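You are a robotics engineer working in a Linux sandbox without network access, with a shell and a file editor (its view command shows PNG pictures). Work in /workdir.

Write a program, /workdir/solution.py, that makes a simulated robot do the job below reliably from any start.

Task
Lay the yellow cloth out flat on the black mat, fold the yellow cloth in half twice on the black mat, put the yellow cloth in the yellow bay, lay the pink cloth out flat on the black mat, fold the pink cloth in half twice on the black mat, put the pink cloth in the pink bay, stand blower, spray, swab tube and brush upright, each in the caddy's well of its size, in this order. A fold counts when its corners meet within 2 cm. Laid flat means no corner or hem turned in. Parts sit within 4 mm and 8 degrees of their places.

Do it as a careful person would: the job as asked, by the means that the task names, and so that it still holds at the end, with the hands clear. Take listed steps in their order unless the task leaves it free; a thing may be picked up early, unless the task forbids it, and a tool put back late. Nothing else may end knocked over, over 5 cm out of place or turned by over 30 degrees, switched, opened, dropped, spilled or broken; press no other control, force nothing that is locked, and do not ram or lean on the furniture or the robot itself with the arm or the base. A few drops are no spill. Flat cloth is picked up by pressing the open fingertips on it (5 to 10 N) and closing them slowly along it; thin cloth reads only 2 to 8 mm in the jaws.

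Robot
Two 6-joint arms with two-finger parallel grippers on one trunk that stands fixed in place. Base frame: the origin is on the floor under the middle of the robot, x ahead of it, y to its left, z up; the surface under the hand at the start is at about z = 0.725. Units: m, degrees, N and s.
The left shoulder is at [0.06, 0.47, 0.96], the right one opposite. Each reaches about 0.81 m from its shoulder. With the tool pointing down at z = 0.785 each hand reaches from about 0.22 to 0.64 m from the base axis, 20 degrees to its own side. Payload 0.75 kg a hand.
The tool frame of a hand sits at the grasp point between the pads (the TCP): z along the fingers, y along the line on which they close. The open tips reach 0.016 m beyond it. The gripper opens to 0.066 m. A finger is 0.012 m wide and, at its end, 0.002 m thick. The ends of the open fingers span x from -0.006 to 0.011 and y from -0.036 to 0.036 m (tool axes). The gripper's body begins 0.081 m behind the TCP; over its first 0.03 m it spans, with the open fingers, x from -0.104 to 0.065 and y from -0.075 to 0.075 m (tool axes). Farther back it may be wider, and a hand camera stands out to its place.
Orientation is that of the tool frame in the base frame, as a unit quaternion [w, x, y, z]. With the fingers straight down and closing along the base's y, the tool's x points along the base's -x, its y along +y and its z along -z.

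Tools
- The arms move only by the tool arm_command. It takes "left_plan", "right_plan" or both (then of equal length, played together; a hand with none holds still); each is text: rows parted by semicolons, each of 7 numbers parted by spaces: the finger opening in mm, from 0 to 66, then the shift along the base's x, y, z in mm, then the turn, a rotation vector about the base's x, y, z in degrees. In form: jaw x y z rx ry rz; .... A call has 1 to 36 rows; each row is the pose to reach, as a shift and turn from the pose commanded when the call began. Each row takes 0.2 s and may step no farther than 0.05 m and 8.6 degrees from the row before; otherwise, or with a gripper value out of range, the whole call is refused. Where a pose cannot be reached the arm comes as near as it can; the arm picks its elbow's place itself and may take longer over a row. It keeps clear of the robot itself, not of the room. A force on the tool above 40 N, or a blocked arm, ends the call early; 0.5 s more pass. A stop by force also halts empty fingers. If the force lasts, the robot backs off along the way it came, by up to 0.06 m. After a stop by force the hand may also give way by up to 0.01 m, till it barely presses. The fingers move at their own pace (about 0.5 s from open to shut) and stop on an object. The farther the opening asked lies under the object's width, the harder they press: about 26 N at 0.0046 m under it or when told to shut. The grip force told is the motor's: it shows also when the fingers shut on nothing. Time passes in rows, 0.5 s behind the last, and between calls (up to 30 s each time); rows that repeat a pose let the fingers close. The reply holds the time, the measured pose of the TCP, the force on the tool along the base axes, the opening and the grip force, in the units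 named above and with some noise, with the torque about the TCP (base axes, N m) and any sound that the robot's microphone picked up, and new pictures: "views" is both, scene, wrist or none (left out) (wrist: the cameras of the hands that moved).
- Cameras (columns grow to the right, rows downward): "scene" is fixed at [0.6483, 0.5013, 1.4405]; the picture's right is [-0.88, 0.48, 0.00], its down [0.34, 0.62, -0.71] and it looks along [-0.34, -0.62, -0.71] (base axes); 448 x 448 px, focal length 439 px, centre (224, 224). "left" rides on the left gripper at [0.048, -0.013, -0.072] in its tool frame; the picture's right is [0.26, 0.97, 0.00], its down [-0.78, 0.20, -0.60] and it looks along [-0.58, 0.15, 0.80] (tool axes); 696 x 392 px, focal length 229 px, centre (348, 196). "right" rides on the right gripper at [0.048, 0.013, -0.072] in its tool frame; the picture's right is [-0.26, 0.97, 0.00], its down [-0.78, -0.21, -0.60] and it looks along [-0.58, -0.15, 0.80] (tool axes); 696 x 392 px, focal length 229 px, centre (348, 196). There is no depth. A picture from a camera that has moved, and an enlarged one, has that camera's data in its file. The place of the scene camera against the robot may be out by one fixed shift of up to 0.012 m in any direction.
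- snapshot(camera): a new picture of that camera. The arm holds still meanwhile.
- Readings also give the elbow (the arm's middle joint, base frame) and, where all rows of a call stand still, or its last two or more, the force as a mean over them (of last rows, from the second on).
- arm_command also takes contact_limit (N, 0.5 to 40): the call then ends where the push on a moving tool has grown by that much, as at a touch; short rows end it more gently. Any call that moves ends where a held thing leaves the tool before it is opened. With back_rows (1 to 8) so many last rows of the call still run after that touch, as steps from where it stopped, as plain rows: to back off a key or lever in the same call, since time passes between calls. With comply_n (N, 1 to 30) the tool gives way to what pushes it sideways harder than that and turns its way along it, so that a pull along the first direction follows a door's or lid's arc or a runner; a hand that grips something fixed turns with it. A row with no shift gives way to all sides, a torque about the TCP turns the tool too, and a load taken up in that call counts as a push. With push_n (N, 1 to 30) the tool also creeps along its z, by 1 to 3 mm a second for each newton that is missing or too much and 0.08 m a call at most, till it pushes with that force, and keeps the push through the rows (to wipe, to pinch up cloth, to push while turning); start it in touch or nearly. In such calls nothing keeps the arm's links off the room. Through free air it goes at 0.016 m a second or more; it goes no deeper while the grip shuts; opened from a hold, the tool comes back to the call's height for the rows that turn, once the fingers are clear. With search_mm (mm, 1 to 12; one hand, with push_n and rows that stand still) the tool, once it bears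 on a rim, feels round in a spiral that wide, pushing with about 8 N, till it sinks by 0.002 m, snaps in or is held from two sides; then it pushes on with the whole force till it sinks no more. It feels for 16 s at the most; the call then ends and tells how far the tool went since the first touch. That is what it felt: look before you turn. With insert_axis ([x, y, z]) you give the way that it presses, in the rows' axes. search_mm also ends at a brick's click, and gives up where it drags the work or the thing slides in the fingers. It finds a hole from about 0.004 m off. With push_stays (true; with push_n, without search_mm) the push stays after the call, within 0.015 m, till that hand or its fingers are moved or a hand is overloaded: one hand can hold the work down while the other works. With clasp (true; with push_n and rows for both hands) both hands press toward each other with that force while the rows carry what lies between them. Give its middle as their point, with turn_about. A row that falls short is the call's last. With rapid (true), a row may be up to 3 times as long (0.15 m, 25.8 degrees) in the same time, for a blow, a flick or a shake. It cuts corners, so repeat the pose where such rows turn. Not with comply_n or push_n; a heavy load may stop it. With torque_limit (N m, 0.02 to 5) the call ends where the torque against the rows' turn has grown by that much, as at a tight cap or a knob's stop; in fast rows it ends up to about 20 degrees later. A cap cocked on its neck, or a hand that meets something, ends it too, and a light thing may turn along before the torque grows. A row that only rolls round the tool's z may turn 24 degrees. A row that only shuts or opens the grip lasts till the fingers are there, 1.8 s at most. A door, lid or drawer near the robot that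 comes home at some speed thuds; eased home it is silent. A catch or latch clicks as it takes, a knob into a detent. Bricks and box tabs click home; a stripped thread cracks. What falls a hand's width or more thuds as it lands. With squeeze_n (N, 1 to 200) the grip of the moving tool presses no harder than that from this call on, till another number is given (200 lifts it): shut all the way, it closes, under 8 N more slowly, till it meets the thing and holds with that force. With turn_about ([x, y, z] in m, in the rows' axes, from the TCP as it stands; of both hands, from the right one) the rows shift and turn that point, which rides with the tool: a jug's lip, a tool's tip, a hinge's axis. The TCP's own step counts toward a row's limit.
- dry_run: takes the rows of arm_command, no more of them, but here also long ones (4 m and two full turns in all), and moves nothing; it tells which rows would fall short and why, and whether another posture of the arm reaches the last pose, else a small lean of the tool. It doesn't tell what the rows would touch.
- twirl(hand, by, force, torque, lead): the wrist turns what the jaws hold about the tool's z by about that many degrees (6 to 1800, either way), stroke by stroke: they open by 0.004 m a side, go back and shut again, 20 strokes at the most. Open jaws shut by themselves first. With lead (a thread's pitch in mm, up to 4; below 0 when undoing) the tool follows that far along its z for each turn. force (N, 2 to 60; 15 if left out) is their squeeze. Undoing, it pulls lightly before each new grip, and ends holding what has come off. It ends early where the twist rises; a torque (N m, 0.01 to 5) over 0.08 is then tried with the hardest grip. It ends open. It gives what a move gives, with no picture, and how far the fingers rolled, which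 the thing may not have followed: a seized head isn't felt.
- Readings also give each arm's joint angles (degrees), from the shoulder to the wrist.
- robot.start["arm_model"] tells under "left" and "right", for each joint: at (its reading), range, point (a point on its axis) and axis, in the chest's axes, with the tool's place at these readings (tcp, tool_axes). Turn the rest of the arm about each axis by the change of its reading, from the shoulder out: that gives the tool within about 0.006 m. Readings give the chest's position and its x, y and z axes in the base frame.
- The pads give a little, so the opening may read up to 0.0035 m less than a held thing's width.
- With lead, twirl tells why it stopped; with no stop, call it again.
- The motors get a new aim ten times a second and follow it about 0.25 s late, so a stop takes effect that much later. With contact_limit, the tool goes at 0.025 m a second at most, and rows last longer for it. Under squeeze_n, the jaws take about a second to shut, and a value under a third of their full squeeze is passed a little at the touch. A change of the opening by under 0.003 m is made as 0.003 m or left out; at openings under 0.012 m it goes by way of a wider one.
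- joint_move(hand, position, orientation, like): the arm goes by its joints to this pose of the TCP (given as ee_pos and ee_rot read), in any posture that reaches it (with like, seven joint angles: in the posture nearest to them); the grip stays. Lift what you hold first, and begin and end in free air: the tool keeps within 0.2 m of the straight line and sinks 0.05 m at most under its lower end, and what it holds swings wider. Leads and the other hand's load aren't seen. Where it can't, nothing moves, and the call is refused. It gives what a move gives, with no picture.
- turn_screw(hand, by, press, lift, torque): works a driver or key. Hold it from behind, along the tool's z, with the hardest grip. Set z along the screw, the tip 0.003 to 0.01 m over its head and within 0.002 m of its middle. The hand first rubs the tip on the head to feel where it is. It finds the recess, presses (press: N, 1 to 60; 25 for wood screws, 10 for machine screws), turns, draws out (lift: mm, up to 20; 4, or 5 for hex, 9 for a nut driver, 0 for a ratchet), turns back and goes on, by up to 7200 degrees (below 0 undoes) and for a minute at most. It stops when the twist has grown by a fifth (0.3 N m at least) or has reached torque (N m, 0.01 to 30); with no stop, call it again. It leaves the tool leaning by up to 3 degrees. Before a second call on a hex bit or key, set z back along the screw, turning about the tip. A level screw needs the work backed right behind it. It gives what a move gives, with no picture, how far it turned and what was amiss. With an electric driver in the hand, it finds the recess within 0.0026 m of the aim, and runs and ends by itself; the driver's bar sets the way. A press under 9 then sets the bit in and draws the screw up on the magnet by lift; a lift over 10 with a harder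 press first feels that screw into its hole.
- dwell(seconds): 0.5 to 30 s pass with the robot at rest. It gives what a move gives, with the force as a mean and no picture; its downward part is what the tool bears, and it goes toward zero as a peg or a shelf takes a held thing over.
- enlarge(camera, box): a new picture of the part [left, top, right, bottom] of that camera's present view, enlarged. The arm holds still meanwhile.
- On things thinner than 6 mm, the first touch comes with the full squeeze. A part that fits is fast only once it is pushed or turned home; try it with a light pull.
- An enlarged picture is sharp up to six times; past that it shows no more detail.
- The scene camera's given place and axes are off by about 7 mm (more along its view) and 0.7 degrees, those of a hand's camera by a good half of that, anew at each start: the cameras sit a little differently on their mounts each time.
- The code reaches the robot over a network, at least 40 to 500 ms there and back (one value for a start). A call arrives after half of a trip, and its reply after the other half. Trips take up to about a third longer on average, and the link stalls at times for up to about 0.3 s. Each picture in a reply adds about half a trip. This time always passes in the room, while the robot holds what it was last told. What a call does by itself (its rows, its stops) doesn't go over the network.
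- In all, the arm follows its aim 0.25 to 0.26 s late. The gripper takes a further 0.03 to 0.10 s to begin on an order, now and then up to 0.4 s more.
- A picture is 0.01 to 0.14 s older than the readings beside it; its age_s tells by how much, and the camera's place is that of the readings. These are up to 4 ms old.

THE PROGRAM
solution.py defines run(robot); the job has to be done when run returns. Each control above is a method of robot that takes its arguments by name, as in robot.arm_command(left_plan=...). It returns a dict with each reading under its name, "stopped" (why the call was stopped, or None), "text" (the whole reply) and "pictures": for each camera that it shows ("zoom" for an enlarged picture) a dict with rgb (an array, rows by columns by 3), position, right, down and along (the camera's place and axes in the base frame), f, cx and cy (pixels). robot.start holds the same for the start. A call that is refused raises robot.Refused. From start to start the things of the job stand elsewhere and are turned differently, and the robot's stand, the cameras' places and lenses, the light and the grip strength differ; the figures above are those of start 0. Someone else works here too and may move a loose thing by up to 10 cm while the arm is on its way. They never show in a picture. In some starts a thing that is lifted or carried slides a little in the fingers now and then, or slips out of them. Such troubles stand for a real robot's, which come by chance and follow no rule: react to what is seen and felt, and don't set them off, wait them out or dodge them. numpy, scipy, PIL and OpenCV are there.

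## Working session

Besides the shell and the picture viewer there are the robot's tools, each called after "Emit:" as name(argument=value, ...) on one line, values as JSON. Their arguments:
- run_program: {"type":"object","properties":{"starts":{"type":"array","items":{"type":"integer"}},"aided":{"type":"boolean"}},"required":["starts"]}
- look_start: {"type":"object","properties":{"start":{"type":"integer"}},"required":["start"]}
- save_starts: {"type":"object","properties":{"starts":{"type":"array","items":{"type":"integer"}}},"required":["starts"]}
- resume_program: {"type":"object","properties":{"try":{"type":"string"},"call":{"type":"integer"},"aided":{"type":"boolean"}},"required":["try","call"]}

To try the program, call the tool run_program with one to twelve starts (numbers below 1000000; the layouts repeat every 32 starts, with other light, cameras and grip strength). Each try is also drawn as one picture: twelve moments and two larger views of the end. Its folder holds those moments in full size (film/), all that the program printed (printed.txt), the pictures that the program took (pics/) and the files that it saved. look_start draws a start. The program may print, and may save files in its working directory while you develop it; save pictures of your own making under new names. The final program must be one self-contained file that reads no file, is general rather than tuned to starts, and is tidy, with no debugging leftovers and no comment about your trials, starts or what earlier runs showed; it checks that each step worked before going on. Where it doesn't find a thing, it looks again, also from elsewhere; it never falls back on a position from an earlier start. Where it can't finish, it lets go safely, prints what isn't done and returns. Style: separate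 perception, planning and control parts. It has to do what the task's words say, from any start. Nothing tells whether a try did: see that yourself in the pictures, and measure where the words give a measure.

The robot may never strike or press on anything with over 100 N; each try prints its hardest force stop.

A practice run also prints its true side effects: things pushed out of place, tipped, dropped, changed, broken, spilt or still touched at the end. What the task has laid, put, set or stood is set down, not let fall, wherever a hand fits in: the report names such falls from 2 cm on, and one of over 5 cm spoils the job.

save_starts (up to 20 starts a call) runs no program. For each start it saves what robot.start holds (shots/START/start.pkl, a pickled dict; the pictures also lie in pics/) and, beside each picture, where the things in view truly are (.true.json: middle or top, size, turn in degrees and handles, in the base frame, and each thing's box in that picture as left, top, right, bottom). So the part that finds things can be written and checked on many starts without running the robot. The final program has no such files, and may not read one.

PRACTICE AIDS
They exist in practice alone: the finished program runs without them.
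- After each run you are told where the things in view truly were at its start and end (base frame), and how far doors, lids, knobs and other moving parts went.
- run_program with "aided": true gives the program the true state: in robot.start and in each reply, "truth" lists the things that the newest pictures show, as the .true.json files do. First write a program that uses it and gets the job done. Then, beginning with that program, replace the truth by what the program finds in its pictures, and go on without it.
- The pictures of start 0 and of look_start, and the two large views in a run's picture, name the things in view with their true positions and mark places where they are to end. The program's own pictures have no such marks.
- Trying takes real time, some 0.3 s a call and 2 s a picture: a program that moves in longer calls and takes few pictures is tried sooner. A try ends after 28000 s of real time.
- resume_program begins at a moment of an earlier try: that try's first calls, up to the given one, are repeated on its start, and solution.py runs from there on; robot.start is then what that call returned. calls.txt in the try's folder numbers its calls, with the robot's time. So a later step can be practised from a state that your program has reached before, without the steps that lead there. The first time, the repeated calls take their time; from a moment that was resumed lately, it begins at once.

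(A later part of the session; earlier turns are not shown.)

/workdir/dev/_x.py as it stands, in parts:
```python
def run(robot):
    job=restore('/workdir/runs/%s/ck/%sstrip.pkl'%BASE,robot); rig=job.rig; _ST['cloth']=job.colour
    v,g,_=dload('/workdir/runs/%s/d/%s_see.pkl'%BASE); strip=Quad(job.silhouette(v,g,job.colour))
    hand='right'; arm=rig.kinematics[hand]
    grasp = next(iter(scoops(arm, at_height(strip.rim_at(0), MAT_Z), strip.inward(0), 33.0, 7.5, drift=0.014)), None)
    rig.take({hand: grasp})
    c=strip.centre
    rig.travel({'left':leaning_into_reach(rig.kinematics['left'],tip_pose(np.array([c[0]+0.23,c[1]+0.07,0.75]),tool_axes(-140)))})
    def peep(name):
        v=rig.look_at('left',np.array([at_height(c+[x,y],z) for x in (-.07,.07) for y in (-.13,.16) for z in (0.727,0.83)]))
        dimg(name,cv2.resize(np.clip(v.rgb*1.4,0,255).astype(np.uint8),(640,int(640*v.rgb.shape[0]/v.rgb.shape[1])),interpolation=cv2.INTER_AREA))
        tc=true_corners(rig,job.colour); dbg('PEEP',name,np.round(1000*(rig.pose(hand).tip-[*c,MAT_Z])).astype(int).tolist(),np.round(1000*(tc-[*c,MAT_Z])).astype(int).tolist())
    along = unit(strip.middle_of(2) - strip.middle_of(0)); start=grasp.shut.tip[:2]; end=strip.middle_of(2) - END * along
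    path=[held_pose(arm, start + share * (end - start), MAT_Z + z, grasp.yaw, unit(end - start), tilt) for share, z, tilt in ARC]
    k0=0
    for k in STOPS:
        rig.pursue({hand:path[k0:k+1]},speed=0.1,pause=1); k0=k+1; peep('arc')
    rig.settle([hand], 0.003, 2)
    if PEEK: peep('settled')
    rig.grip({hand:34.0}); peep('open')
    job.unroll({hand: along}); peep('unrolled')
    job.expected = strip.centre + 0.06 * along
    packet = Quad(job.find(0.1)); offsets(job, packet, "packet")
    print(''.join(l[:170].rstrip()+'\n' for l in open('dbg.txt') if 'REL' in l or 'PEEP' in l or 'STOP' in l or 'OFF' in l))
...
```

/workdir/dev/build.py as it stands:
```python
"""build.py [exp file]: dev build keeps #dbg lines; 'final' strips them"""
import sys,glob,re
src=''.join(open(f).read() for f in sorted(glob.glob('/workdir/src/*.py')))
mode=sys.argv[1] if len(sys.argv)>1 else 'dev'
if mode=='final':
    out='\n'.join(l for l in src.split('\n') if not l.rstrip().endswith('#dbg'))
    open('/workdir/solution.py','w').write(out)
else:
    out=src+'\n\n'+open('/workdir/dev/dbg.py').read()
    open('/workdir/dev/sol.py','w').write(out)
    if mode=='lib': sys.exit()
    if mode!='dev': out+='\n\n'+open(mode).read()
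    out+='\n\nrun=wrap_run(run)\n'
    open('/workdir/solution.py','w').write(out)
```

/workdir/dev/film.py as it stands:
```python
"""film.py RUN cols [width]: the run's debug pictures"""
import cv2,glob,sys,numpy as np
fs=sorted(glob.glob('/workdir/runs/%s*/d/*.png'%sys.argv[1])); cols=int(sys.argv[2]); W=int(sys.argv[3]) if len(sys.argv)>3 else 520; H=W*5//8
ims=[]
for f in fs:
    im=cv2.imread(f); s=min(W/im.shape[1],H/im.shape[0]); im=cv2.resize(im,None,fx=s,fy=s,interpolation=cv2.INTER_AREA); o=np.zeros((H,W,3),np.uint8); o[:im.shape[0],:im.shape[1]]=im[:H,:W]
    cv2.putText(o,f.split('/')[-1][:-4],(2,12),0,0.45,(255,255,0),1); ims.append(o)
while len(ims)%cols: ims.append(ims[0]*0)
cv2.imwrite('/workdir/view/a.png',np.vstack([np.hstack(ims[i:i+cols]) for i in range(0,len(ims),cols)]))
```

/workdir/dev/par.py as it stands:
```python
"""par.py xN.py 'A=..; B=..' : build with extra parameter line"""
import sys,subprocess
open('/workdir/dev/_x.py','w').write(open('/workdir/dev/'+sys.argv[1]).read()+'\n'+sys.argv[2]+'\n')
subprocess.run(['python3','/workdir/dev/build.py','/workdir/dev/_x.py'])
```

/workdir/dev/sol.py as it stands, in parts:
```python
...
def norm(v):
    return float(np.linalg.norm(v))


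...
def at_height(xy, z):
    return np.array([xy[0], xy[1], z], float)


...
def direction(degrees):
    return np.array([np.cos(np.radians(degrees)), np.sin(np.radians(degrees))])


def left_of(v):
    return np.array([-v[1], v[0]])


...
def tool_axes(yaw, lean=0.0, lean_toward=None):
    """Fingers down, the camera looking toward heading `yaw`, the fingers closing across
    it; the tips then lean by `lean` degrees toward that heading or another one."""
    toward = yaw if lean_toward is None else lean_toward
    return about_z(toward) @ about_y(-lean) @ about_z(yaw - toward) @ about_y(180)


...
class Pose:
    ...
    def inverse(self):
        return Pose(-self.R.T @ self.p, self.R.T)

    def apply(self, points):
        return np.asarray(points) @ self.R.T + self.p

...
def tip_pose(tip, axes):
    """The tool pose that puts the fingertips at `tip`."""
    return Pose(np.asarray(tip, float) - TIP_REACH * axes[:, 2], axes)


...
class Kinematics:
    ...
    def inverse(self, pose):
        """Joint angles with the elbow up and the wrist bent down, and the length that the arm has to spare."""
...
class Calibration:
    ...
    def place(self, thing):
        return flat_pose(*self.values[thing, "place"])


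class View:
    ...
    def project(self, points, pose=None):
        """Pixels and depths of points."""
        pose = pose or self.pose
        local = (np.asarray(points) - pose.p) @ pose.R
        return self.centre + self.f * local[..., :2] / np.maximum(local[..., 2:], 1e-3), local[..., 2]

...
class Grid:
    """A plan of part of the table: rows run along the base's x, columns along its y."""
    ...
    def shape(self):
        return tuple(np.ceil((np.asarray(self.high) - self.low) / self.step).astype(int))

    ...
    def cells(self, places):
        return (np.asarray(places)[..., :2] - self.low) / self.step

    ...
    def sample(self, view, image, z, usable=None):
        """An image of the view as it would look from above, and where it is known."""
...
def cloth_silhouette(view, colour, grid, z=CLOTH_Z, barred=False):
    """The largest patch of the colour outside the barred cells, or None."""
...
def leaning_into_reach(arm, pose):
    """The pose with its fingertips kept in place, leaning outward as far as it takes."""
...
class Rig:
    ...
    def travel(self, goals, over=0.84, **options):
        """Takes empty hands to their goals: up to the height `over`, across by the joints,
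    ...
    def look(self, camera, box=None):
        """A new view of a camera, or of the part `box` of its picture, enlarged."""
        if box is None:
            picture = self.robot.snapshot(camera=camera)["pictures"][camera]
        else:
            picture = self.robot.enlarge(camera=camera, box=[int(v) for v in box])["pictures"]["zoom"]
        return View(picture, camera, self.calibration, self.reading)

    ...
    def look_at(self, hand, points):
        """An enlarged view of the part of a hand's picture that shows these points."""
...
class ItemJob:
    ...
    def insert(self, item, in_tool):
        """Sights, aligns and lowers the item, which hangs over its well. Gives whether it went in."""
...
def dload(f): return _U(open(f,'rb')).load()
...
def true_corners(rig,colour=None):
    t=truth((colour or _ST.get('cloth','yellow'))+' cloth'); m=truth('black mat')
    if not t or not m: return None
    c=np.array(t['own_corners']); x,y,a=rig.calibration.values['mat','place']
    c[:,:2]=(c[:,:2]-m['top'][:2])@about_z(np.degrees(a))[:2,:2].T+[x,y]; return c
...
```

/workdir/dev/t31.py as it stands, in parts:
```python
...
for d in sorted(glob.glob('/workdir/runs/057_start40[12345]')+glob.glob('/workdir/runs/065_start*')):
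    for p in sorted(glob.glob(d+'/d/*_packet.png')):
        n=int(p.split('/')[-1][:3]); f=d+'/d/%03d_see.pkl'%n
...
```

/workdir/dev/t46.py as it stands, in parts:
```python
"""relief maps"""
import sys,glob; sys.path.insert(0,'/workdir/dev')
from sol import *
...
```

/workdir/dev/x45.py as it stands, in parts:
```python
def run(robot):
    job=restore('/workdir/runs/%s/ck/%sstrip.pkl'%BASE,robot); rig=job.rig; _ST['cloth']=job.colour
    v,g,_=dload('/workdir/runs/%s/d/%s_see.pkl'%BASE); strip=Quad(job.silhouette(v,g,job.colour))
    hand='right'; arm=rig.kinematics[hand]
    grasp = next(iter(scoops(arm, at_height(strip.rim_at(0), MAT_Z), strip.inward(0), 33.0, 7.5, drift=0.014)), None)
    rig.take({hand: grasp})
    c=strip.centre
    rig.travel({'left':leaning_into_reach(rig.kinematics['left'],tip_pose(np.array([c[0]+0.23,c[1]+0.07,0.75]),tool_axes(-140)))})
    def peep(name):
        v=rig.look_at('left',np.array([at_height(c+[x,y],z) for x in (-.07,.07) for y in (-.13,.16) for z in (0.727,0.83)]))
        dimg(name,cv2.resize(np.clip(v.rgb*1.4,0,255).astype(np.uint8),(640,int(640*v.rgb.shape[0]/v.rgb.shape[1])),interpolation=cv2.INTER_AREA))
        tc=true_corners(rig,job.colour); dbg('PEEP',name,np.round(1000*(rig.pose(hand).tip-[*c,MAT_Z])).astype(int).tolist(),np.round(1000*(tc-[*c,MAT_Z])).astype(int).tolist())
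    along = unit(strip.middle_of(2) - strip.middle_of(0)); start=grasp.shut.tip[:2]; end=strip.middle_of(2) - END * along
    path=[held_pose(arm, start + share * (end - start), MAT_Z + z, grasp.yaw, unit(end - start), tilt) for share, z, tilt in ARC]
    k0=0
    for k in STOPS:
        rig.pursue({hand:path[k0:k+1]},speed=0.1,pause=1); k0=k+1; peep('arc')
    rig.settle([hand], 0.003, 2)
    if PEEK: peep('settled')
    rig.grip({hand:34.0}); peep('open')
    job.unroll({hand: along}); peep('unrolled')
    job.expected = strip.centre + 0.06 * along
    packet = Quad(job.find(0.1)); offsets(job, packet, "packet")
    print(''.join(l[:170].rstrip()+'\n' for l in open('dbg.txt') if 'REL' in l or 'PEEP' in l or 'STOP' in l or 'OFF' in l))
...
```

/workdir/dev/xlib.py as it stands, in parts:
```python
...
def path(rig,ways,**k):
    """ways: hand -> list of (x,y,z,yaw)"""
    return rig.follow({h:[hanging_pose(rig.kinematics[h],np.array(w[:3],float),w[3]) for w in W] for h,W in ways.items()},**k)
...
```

View /workdir/view/a.png

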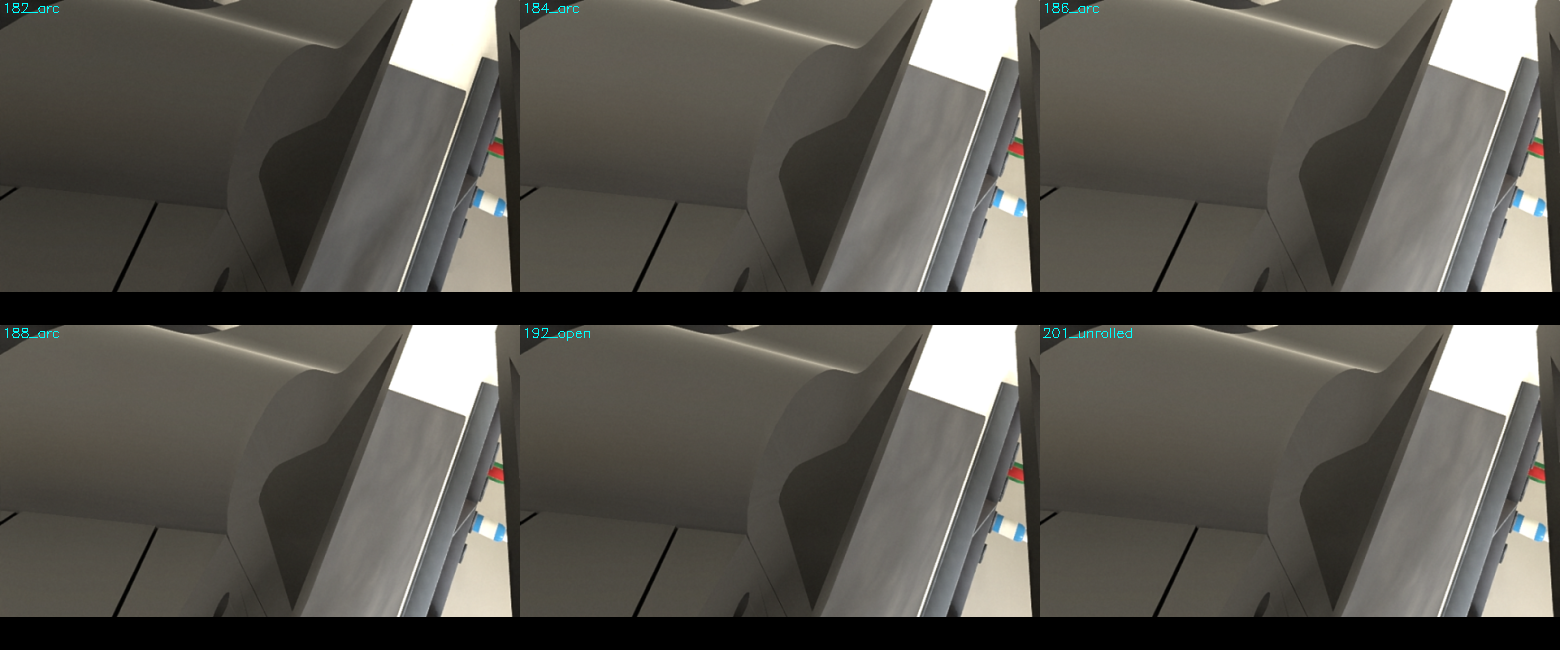

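```bash
cd /workdir; python3 - <<'E'
s=open('dev/x45.py').read()
s=s.replace("    rig.travel({'left':leaning_into_reach(rig.kinematics['left'],tip_pose(np.array([c[0]+0.23,c[1]+0.07,0.75]),tool_axes(-140)))})\n","")
s=s.replace("""        v=rig.look_at('left',np.array([at_height(c+[x,y],z) for x in (-.07,.07) for y in (-.13,.16) for z in (0.727,0.83)]))
""","""        px=rig.calibration and sc.project(np.array([at_height(c+[x,y],z) for x in (-.08,.08) for y in (-.06,.16) for z in (0.727,0.8)]))[0]
        v=rig.look('scene',[*px.min(0),*px.max(0)])
""").replace("    def peep(name)","    sc=rig.look('scene')\n    def peep(name)")
open('dev/x45.py','w').write(s)
E
python3 dev/par.py x45.py 'STOPS=(5,)'
```

```text
(no output)
```

Emit:
resume_program(try="084_start1107", call=169, aided=true)

```text
start 1107: the program ran to its end; ended at 311 s after 30 calls; force stops 0; side effects: none; picture: runs/086_start1107/film.png
truly, at the start (base frame, m): yellow cloth middle [0.483, 0.14, 0.74], its own corners [[0.381, 0.099, 0.726], [0.451, 0.147, 0.726], [0.557, 0.076, 0.727], [0.478, 0.23, 0.727]], 29% lying open; black mat top [0.45, -0.1, 0.727], turned -90.0 degrees; yellow bay top [0.396, -0.37, 0.729], turned -90.0 degrees; pink cloth middle [0.42, 0.264, 0.741], its own corners [[0.429, 0.337, 0.726], [0.504, 0.282, 0.726], [0.403, 0.32, 0.729], [0.329, 0.294, 0.726]], 27% lying open; pink bay top [0.564, -0.37, 0.729], turned -90.0 degrees; air blower middle [0.517, -0.611, 0.777], turned -146.0 degrees; screen spray middle [0.416, -0.595, 0.777], turned 68.0 degrees; swab tube middle [0.66, -0.566, 0.764], turned -39.0 degrees; dusting brush middle [0.524, -0.547, 0.769], turned -63.0 degrees; cleaning caddy middle [0.48, -0.395, 0.739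], turned -90.0 degrees
truly, at the end (base frame, m): yellow cloth middle [0.401, -0.016, 0.732], its own corners [[0.464, 0.042, 0.733], [0.461, 0.041, 0.731], [0.456, 0.038, 0.745], [0.454, 0.046, 0.741]], 27% lying open; black mat top [0.45, -0.1, 0.727], turned -90.0 degrees; yellow bay top [0.396, -0.37, 0.729], turned -90.0 degrees; pink cloth middle [0.42, 0.264, 0.741], its own corners [[0.429, 0.337, 0.726], [0.505, 0.282, 0.726], [0.402, 0.32, 0.729], [0.329, 0.294, 0.726]], 27% lying open; pink bay top [0.564, -0.37, 0.729], turned -90.0 degrees; air blower middle [0.517, -0.611, 0.777], turned -146.0 degrees; screen spray middle [0.416, -0.595, 0.777], turned 68.0 degrees; swab tube middle [0.66, -0.566, 0.764], turned -39.0 degrees; dusting brush middle [0.524, -0.547, 0.769], turned -63.0 degrees; array drive middle [0.365, 0.473, 0.783], turned -90.0 degrees; array drive middle [0.365, 0.501, 0.783], turned -90.0 degrees; array drive middle [0.365, 0.529, 0.783], turned -90.0 degrees; array drive middle [0.365, 0.557, 0.783], turned -90.0 degrees; drive rack middle [0.365, 0.515, 0.74], turned -90.0 degrees; memory module middle [0.484, 0.459, 0.748], turned -90.0 degrees; controller card middle [0.518, 0.538, 0.76], turned -90.0 degrees
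[182 291s] PEEP arc [7, 102, 13] [[62, 119, 9], [57, 119, 7], [48, 98, 28], [52, 114, 20]]
[186 294s] PEEP open [3, 108, 14] [[62, 122, 8], [58, 121, 6], [49, 117, 24], [52, 125, 17]]
[197 307s] PEEP unrolled [3, 107, 54] [[65, 128, 6], [62, 127, 4], [57, 124, 18], [55, 132, 14]]
[199 311s] REL [[3, 1, 2], [-7, 5, 10], [-5, -3, 14]] max 15 [0.401, -0.016, 0.732] 0.745
[199 311s] OFF packet fl0(  1,  7, 5) fl1(  4,  8, 3) fl2(  9, 11,17) fl3( 11,  3,13) [130 130 131 132]
```

```bash
cd /workdir; python3 dev/film.py 086 3
```

```text
(no output)
```

View /workdir/view/a.png

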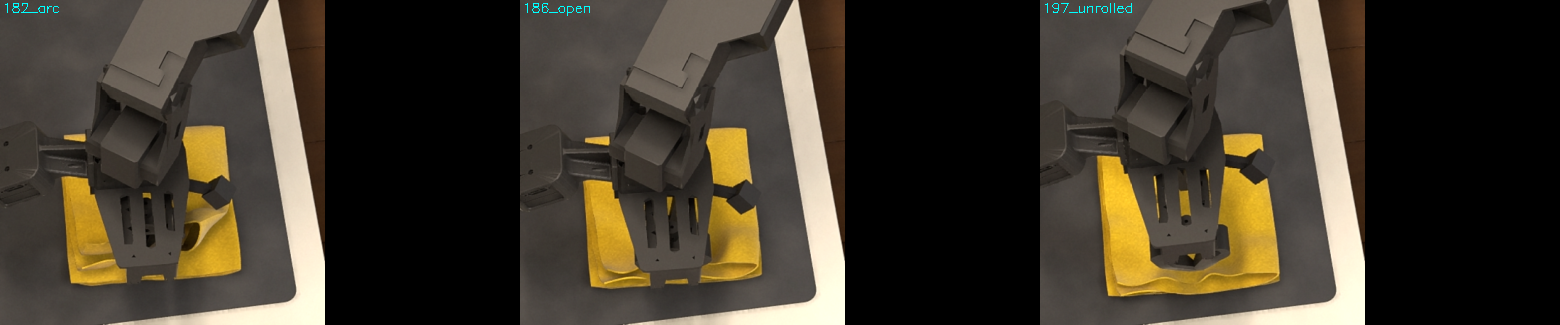

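```bash
cd /workdir; cat > dev/t47.py <<'E'
"""bay pictures, rectified in the caddy's frame"""
import sys,glob; sys.path.insert(0,'/workdir/dev')
from sol import *
ims=[]; cols=int(sys.argv[1])
for a in sys.argv[2:]:
  for f in sorted(glob.glob('/workdir/runs/'+a+'*_bay.pkl')):
    v,g,T=dload(f); C=v.calibration.place('caddy'); c=(g.low+g.high)/2
    col='yellow' if (C.inverse().apply(at_height(c,0)))[0]<0 else 'pink'
    G=Grid(c-0.105,c+0.105,0.0007); im,k=G.sample(v,v.rgb,0.735); im=np.clip(im*(200/np.percentile(im.max(2),80)),0,255).astype(np.uint8)
    t=T[col+' cloth']; p=np.array(t['own_corners']); b=T.get(col+' bay'); m=max(norm(a-b) for a in p for b in p)
    if b:
        q=p[:,:2]-b['top'][:2]+c
        for u,z in zip(q,p[:,2]): u=G.cells(u)[::-1].round().astype(int); cv2.circle(im,tuple(map(int,u)),3,(0,255,0),1)
    cv2.putText(im,f.split('/')[3][:3]+' '+f.split('_start')[1].replace('/d/',' ')[:-8]+' %d'%(1000*m),(2,12),0,0.45,(0,255,255),1); ims.append(im[:299,:299])
while len(ims)%cols: ims.append(ims[0]*0)
cv2.imwrite('/workdir/view/a.png',np.vstack([np.hstack(ims[i:i+cols]) for i in range(0,len(ims),cols)])[...,::-1])
E
python3 dev/t47.py 5 '08[134]*/d/' '076*/d/'; grep -n "CADDY\|BAY" src/a_geometry.py src/b_perception.py | head -20; cat src/e_job.py; sed -n 1,60p src/e_job3.py
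```

```text
src/a_geometry.py:24:BAY_Z = 0.7295
src/a_geometry.py:25:BAY_PITCH = 0.168
src/a_geometry.py:26:BAY_FRAME_INSIDE = 0.135
src/a_geometry.py:27:CADDY_BOX = np.array([[-0.17, -0.138], [0.17, 0.086]])
src/a_geometry.py:28:CADDY_TOP = 0.753
src/b_perception.py:180:BAY_CENTRES = {"yellow": np.array([-BAY_PITCH / 2, 0.0]), "pink": np.array([BAY_PITCH / 2, 0.0])}
src/b_perception.py:182:    square_outline("caddy", colour, centre, [BAY_FRAME_INSIDE] * 2, BAY_Z, 10) for colour, centre in BAY_CENTRES.items()]


# --------------------------------------------------------------------------------------
# The job: finding one's bearings
# --------------------------------------------------------------------------------------
LEAST_CONTRAST = {"mat": 0.13, "caddy": 0.065}


def rough_places(views):
    """Places of the mat and the caddy, from as many of the views as it takes, or None."""
    found = {}
    for view in views:
        for thing, least in LEAST_CONTRAST.items():
            contrast, place = search_place(view, thing)
            dbg(thing, contrast, place)  #dbg
            if contrast > found.get(thing, (least,))[0]:
                found[thing] = (contrast, place)
        if len(found) == 2:
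            return {thing: place for thing, (_, place) in found.items()}
    return None


def views_of_table(rig):
    """A view of the scene camera, then views of the right hand's from one place after another."""
    yield rig.look("scene")
    for spot in [(0.55, -0.25), (0.42, -0.2), (0.5, -0.05), (0.45, -0.4), (0.3, -0.25)]:
        pose = within_reach(rig.kinematics["right"], Pose(at_height(spot, 1.06), tool_axes(10, 15)))
        rig.follow({"right": pose}, jaws={"right": 0}, pause=1)
        yield rig.look("right")


def tour(rig, hand, target):
    """Views of a place from many poses of a hand."""
    views = []
    for pose in calibration_poses(rig.kinematics[hand], target):
        rig.follow({hand: pose}, jaws={hand: 0}, pause=1)
        views.append(rig.look(hand))
    rig.follow({hand: REST[hand]})
    return views


def calibrate(rig):
    """Fits both arms' errors and the places of mat and caddy to pictures from many poses."""
    rig.follow(REST, pause=1)
    places = rough_places(views_of_table(rig))
    for attempt in range(3):
        if places is None:
            break
        views = {hand: tour(rig, hand, (1 - share) * places["mat"][:2] + share * places["caddy"][:2])
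                 for hand, share in (("right", 0.35), ("left", -0.15))}
        if fit_calibration(rig.calibration, views, places["mat"]):
            rig.aim.update({hand: rig.pose(hand) for hand in HANDS})
            return
        rig.calibration.forget()
        places = rough_places(itertools.islice(views_of_table(rig), 1 + 2 * attempt, None))
    raise Unfinished("the mat and the caddy were not both found")


# --------------------------------------------------------------------------------------
# The job: the cleaning tools
# --------------------------------------------------------------------------------------
class ItemJob:
    """Stands the tools in their wells with the right hand, going by that hand's camera."""

    HAND = "right"
    SPOTS = [(-0.13, -0.17), (0.03, -0.17), (0.19, -0.14)]
    FARTHER_SPOTS = [(-0.05, -0.26), (0.12, -0.26), (0.2, 0.02), (0.08, 0.03), (-0.1, 0.03), (-0.1, 0.22), (0.1, 0.22)]

    def __init__(self, rig):
        self.rig, self.arm = rig, rig.kinematics[self.HAND]
        self.standing, self.seated, self.well = {}, [], None

    @property
    def loose(self):
        return [item for item in ITEMS if item not in self.seated]

    def others(self, item):
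        return {other: pose for other, pose in self.standing.items() if other is not item}

    def survey(self, wanted):
        """Looks for all the items that are not yet in their wells. Gives whether the wanted one
        and its well were found."""
        rig, caddy = self.rig, self.rig.calibration.place("caddy")
        items, wells = {}, []
        for count, spot in enumerate(self.SPOTS + self.FARTHER_SPOTS):
            if count >= len(self.SPOTS) and len(items) == len(self.loose) and wells:
                break
            rig.face(self.HAND, caddy.apply([*spot, 0.0])[:2], 0.1, (0.3, 0.34))
            view = rig.look(self.HAND)
            dsave("items", (view, dict(_ST["truth"])))  #dbg
            for item in self.loose:
                pose, match = ItemFinder(view, item).standing()
                merit = match - norm(pose.p[:2] - view.pose.p[:2]) if match > 0.6 else -1.0
                if merit > items.get(item, (-1.0,))[0]:
                    items[item] = (merit, pose)
            well, clearness = find_well(view, wanted, caddy.apply([wanted.well_x, WELL_ROW, 0.0]), 0.12)
            wells += [(clearness, well)] * (clearness > 0.42)
        self.standing.update({item: pose for item, (_, pose) in items.items()})
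        self.well = max(wells, key=lambda entry: entry[0])[1] if wells else None
        dbg("survey", count, {i.name: (round(m, 2), item_error(rig, i, p)) for i, (m, p) in items.items()}, [(round(c, 2), mm(w - caddy.apply([wanted.well_x, WELL_ROW, 0.0])[:2])) for c, w in wells])  #dbg
        return wanted in items and bool(wells)

    def close_view(self, item, *poses):
        """An enlarged view that shows the item at these poses."""
        points = np.concatenate([pose.apply(item.circles(8)).reshape(-1, 3) for pose in poses])
        return self.rig.look_at(self.HAND, np.concatenate([points + shift for shift in 0.008 * np.concatenate([np.eye(3), -np.eye(3)])]))

    def reach_for(self, item):
        """Brings the open fingers round the item, looking on the way whether all still stands
        where it stood. Gives the holds for taking it up and setting it down, or None."""
        rig, hand = self.rig, self.HAND
        holds = plan_holds(self.arm, item, self.standing[item].p, self.well, self.others(item))
        if holds is None:
            raise Unfinished(f"the {item.name} is out of reach")
        dbg("holds", item.name, [(round(h.yaw), h.lean, round(h.opening)) for h in holds])  #dbg
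        hover = holds[0].at(self.standing[item].p).shifted(0.075 * UP)
```

View /workdir/view/a.png

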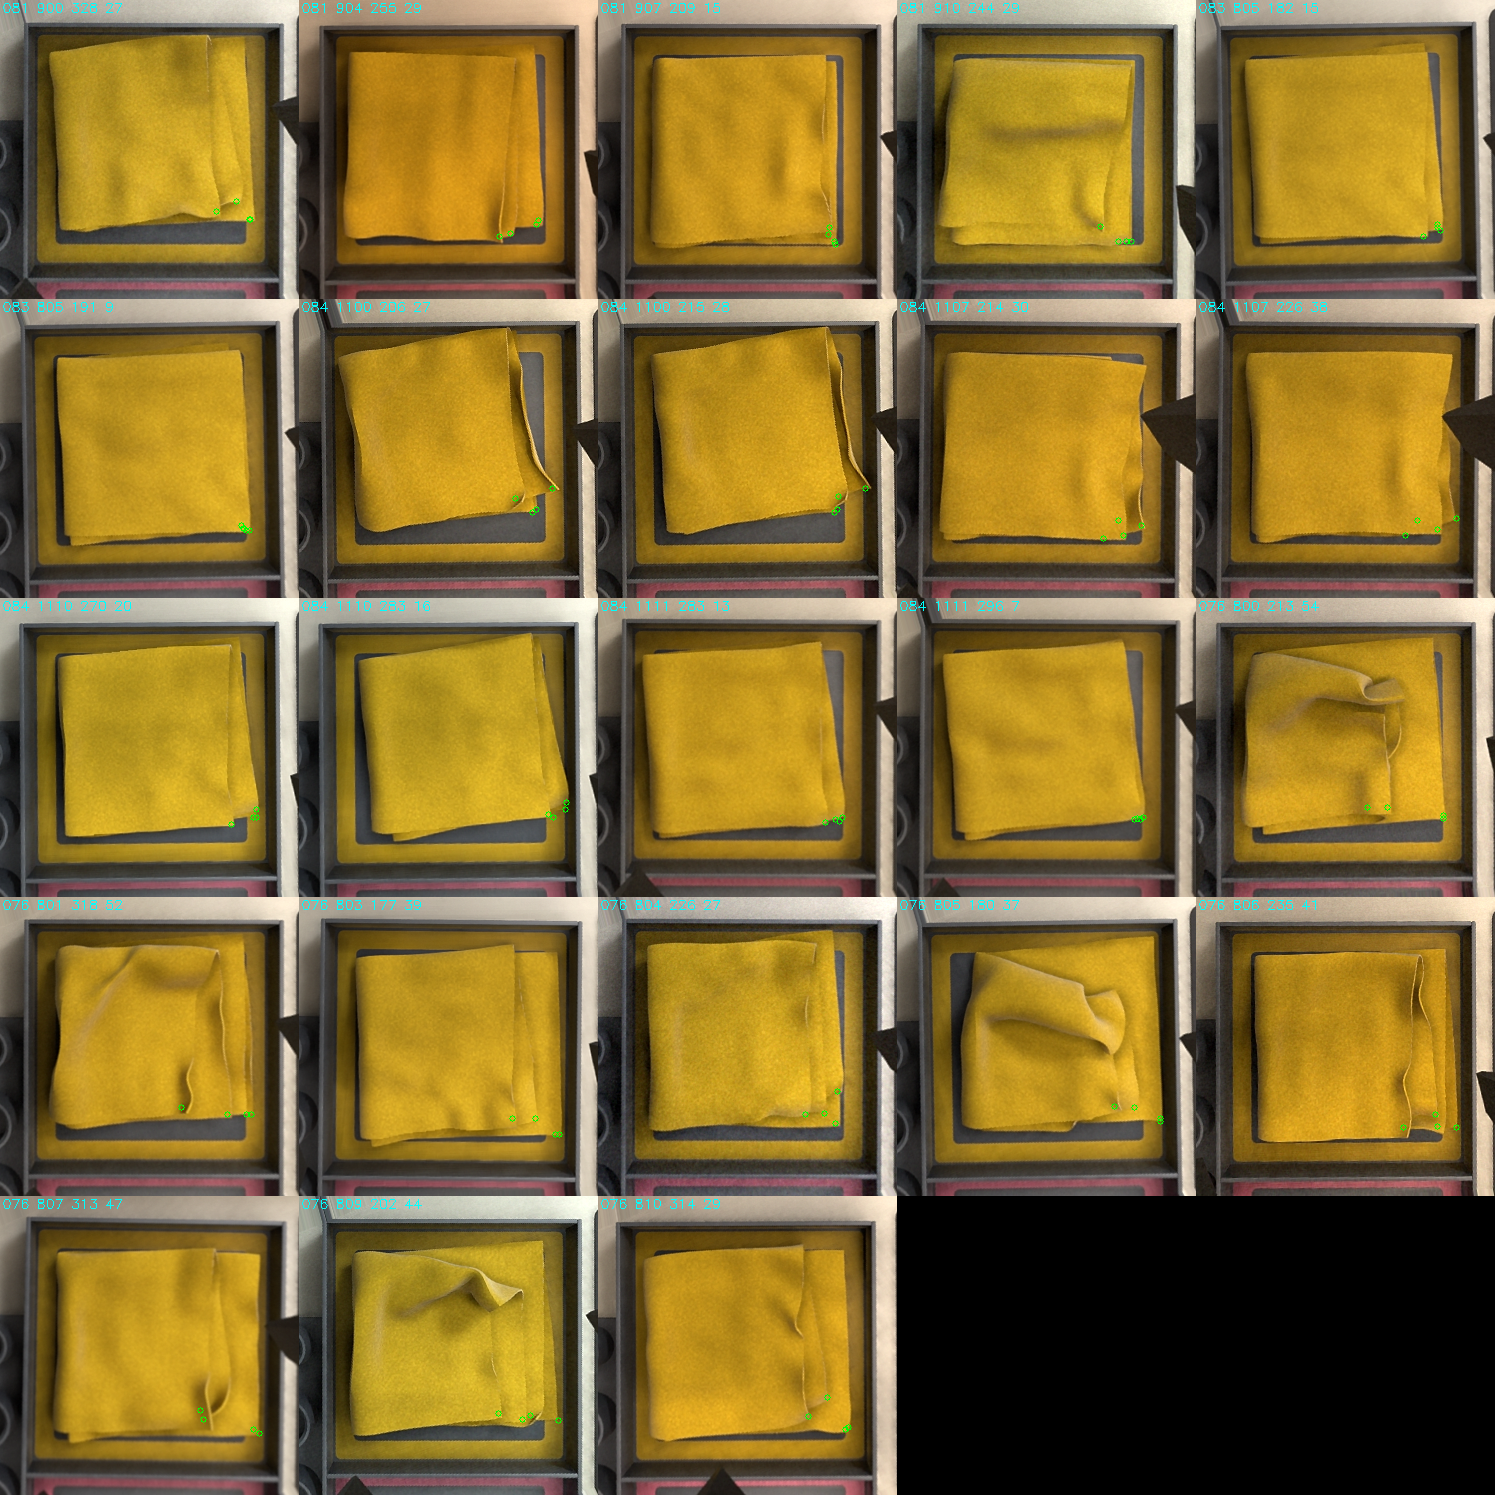

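```bash
cd /workdir; cat > dev/t48.py <<'E'
"""top face by seams"""
import sys,glob; sys.path.insert(0,'/workdir/dev')
from sol import *
STEP=0.0005
def edge_profile(view,centre,outward,half,reach,z):
    outs=np.arange(reach[0]-0.008,reach[1]+0.008,STEP); runs=np.arange(half[0],half[1],STEP)
    P=centre+outs[None,:,None]*outward+runs[:,None,None]*left_of(outward)
    px=view.project(np.concatenate([P,np.full(P.shape[:2]+(1,),z)],2).reshape(-1,3))[0].reshape(*P.shape).astype(np.float32)
    I=np.log(cv2.remap(cv2.GaussianBlur(view.rgb.astype(np.float32).sum(2),(0,0),0.6),px[...,0],px[...,1],cv2.INTER_LINEAR,borderMode=cv2.BORDER_REPLICATE)+10)
    fine,coarse=(ndimage.gaussian_filter(I,(4,s),order=(0,1)) for s in (1.5,5))
    R=np.clip((coarse-fine)*3.76,-0.08,0.08)[4::8]     # step height
    # best seam through each cell of the last row
    S=R[0].copy(); back=[]
    for r in R[1:]:
        opts=np.stack([np.roll(S,k)-0.002*k*k**1*0.5 for k in range(-3,4)]); back.append(opts.argmax(0)-3); S=opts.max(0)+r
    S/=len(R); path=[np.arange(len(outs))]
    for b in back[::-1]: path.append((path[-1]-b[path[-1]])%len(outs))
    path=np.array(path[::-1]); pos=outs[path]
    return S,pos,runs[4::8],R
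def inner(view,centre,outward,half,reach,z,thr):
    S,pos,runs,R=edge_profile(view,centre,outward,half,reach,z)
    peaks=np.flatnonzero((S==ndimage.maximum_filter1d(S,7))&(pos.mean(0)>reach[0])&(pos.mean(0)<reach[1]))
    return [(S[k],centre+pos[:,k,None]*outward+runs[:,None]*left_of(outward),pos[:,k].mean()) for k in peaks]
ims=[]; cols=int(sys.argv[1])
for a in sys.argv[2:]:
  for f in sorted(glob.glob('/workdir/runs/'+a)):
    bay=f.endswith('bay.pkl')
    if not bay: f=f.replace('_packet.png','_see.pkl')
    v,g,T=dload(f); C=v.calibration.place('caddy'); c=(g.low+g.high)/2
    if bay: col='yellow' if (C.inverse().apply(at_height(c,0)))[0]<0 else 'pink'
    else:
        S=min((s for s in ((cloth_silhouette(v,k,g),k) for k in ('yellow','pink')) if s[0]),key=lambda s:norm(s[0].centre-c)); col=S[1]; c=S[0].centre
    G=Grid(c-0.09,c+0.09,0.0006); im,k=G.sample(v,v.rgb,0.735); im=np.clip(im*(200/np.percentile(im.max(2),80)),0,255).astype(np.uint8)
    t=T[col+' cloth']; p=np.array(t['own_corners']); m=max(norm(a-b) for a in p for b in p); m2=max(norm((a-b)[:2]) for a in p for b in p)
    for ang in (0,90,180,270):
        for s,pts,pos in inner(v,c,direction(ang),(-0.045,0.045),(0.025,0.082),0.735,0):
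            if s>0.008:
                colr=(255,0,0) if s>0.02 else (255,0,255) if s>0.013 else (0,120,255)
                for u in pts[::2]: cv2.circle(im,tuple(map(int,G.cells(u)[::-1].round())),1,colr,-1)
    cv2.putText(im,f.split('/')[3][:3]+' '+f.split('_start')[1].replace('/d/',' ')[:-8]+' %d/%d'%(1000*m2,1000*m),(2,12),0,0.45,(0,255,255),1); ims.append(im[:299,:299])
while len(ims)%cols: ims.append(ims[0]*0)
cv2.imwrite('/workdir/view/a.png',np.vstack([np.hstack(ims[i:i+cols]) for i in range(0,len(ims),cols)])[...,::-1])
E
python3 dev/t48.py 5 '08[134]*/d/*_bay.pkl' '076_start80[3479]/d/*_bay.pkl' '08[14]*/d/*_packet.png' '076_start80[379]/d/*_packet.png'
```

```text
(no output)
```

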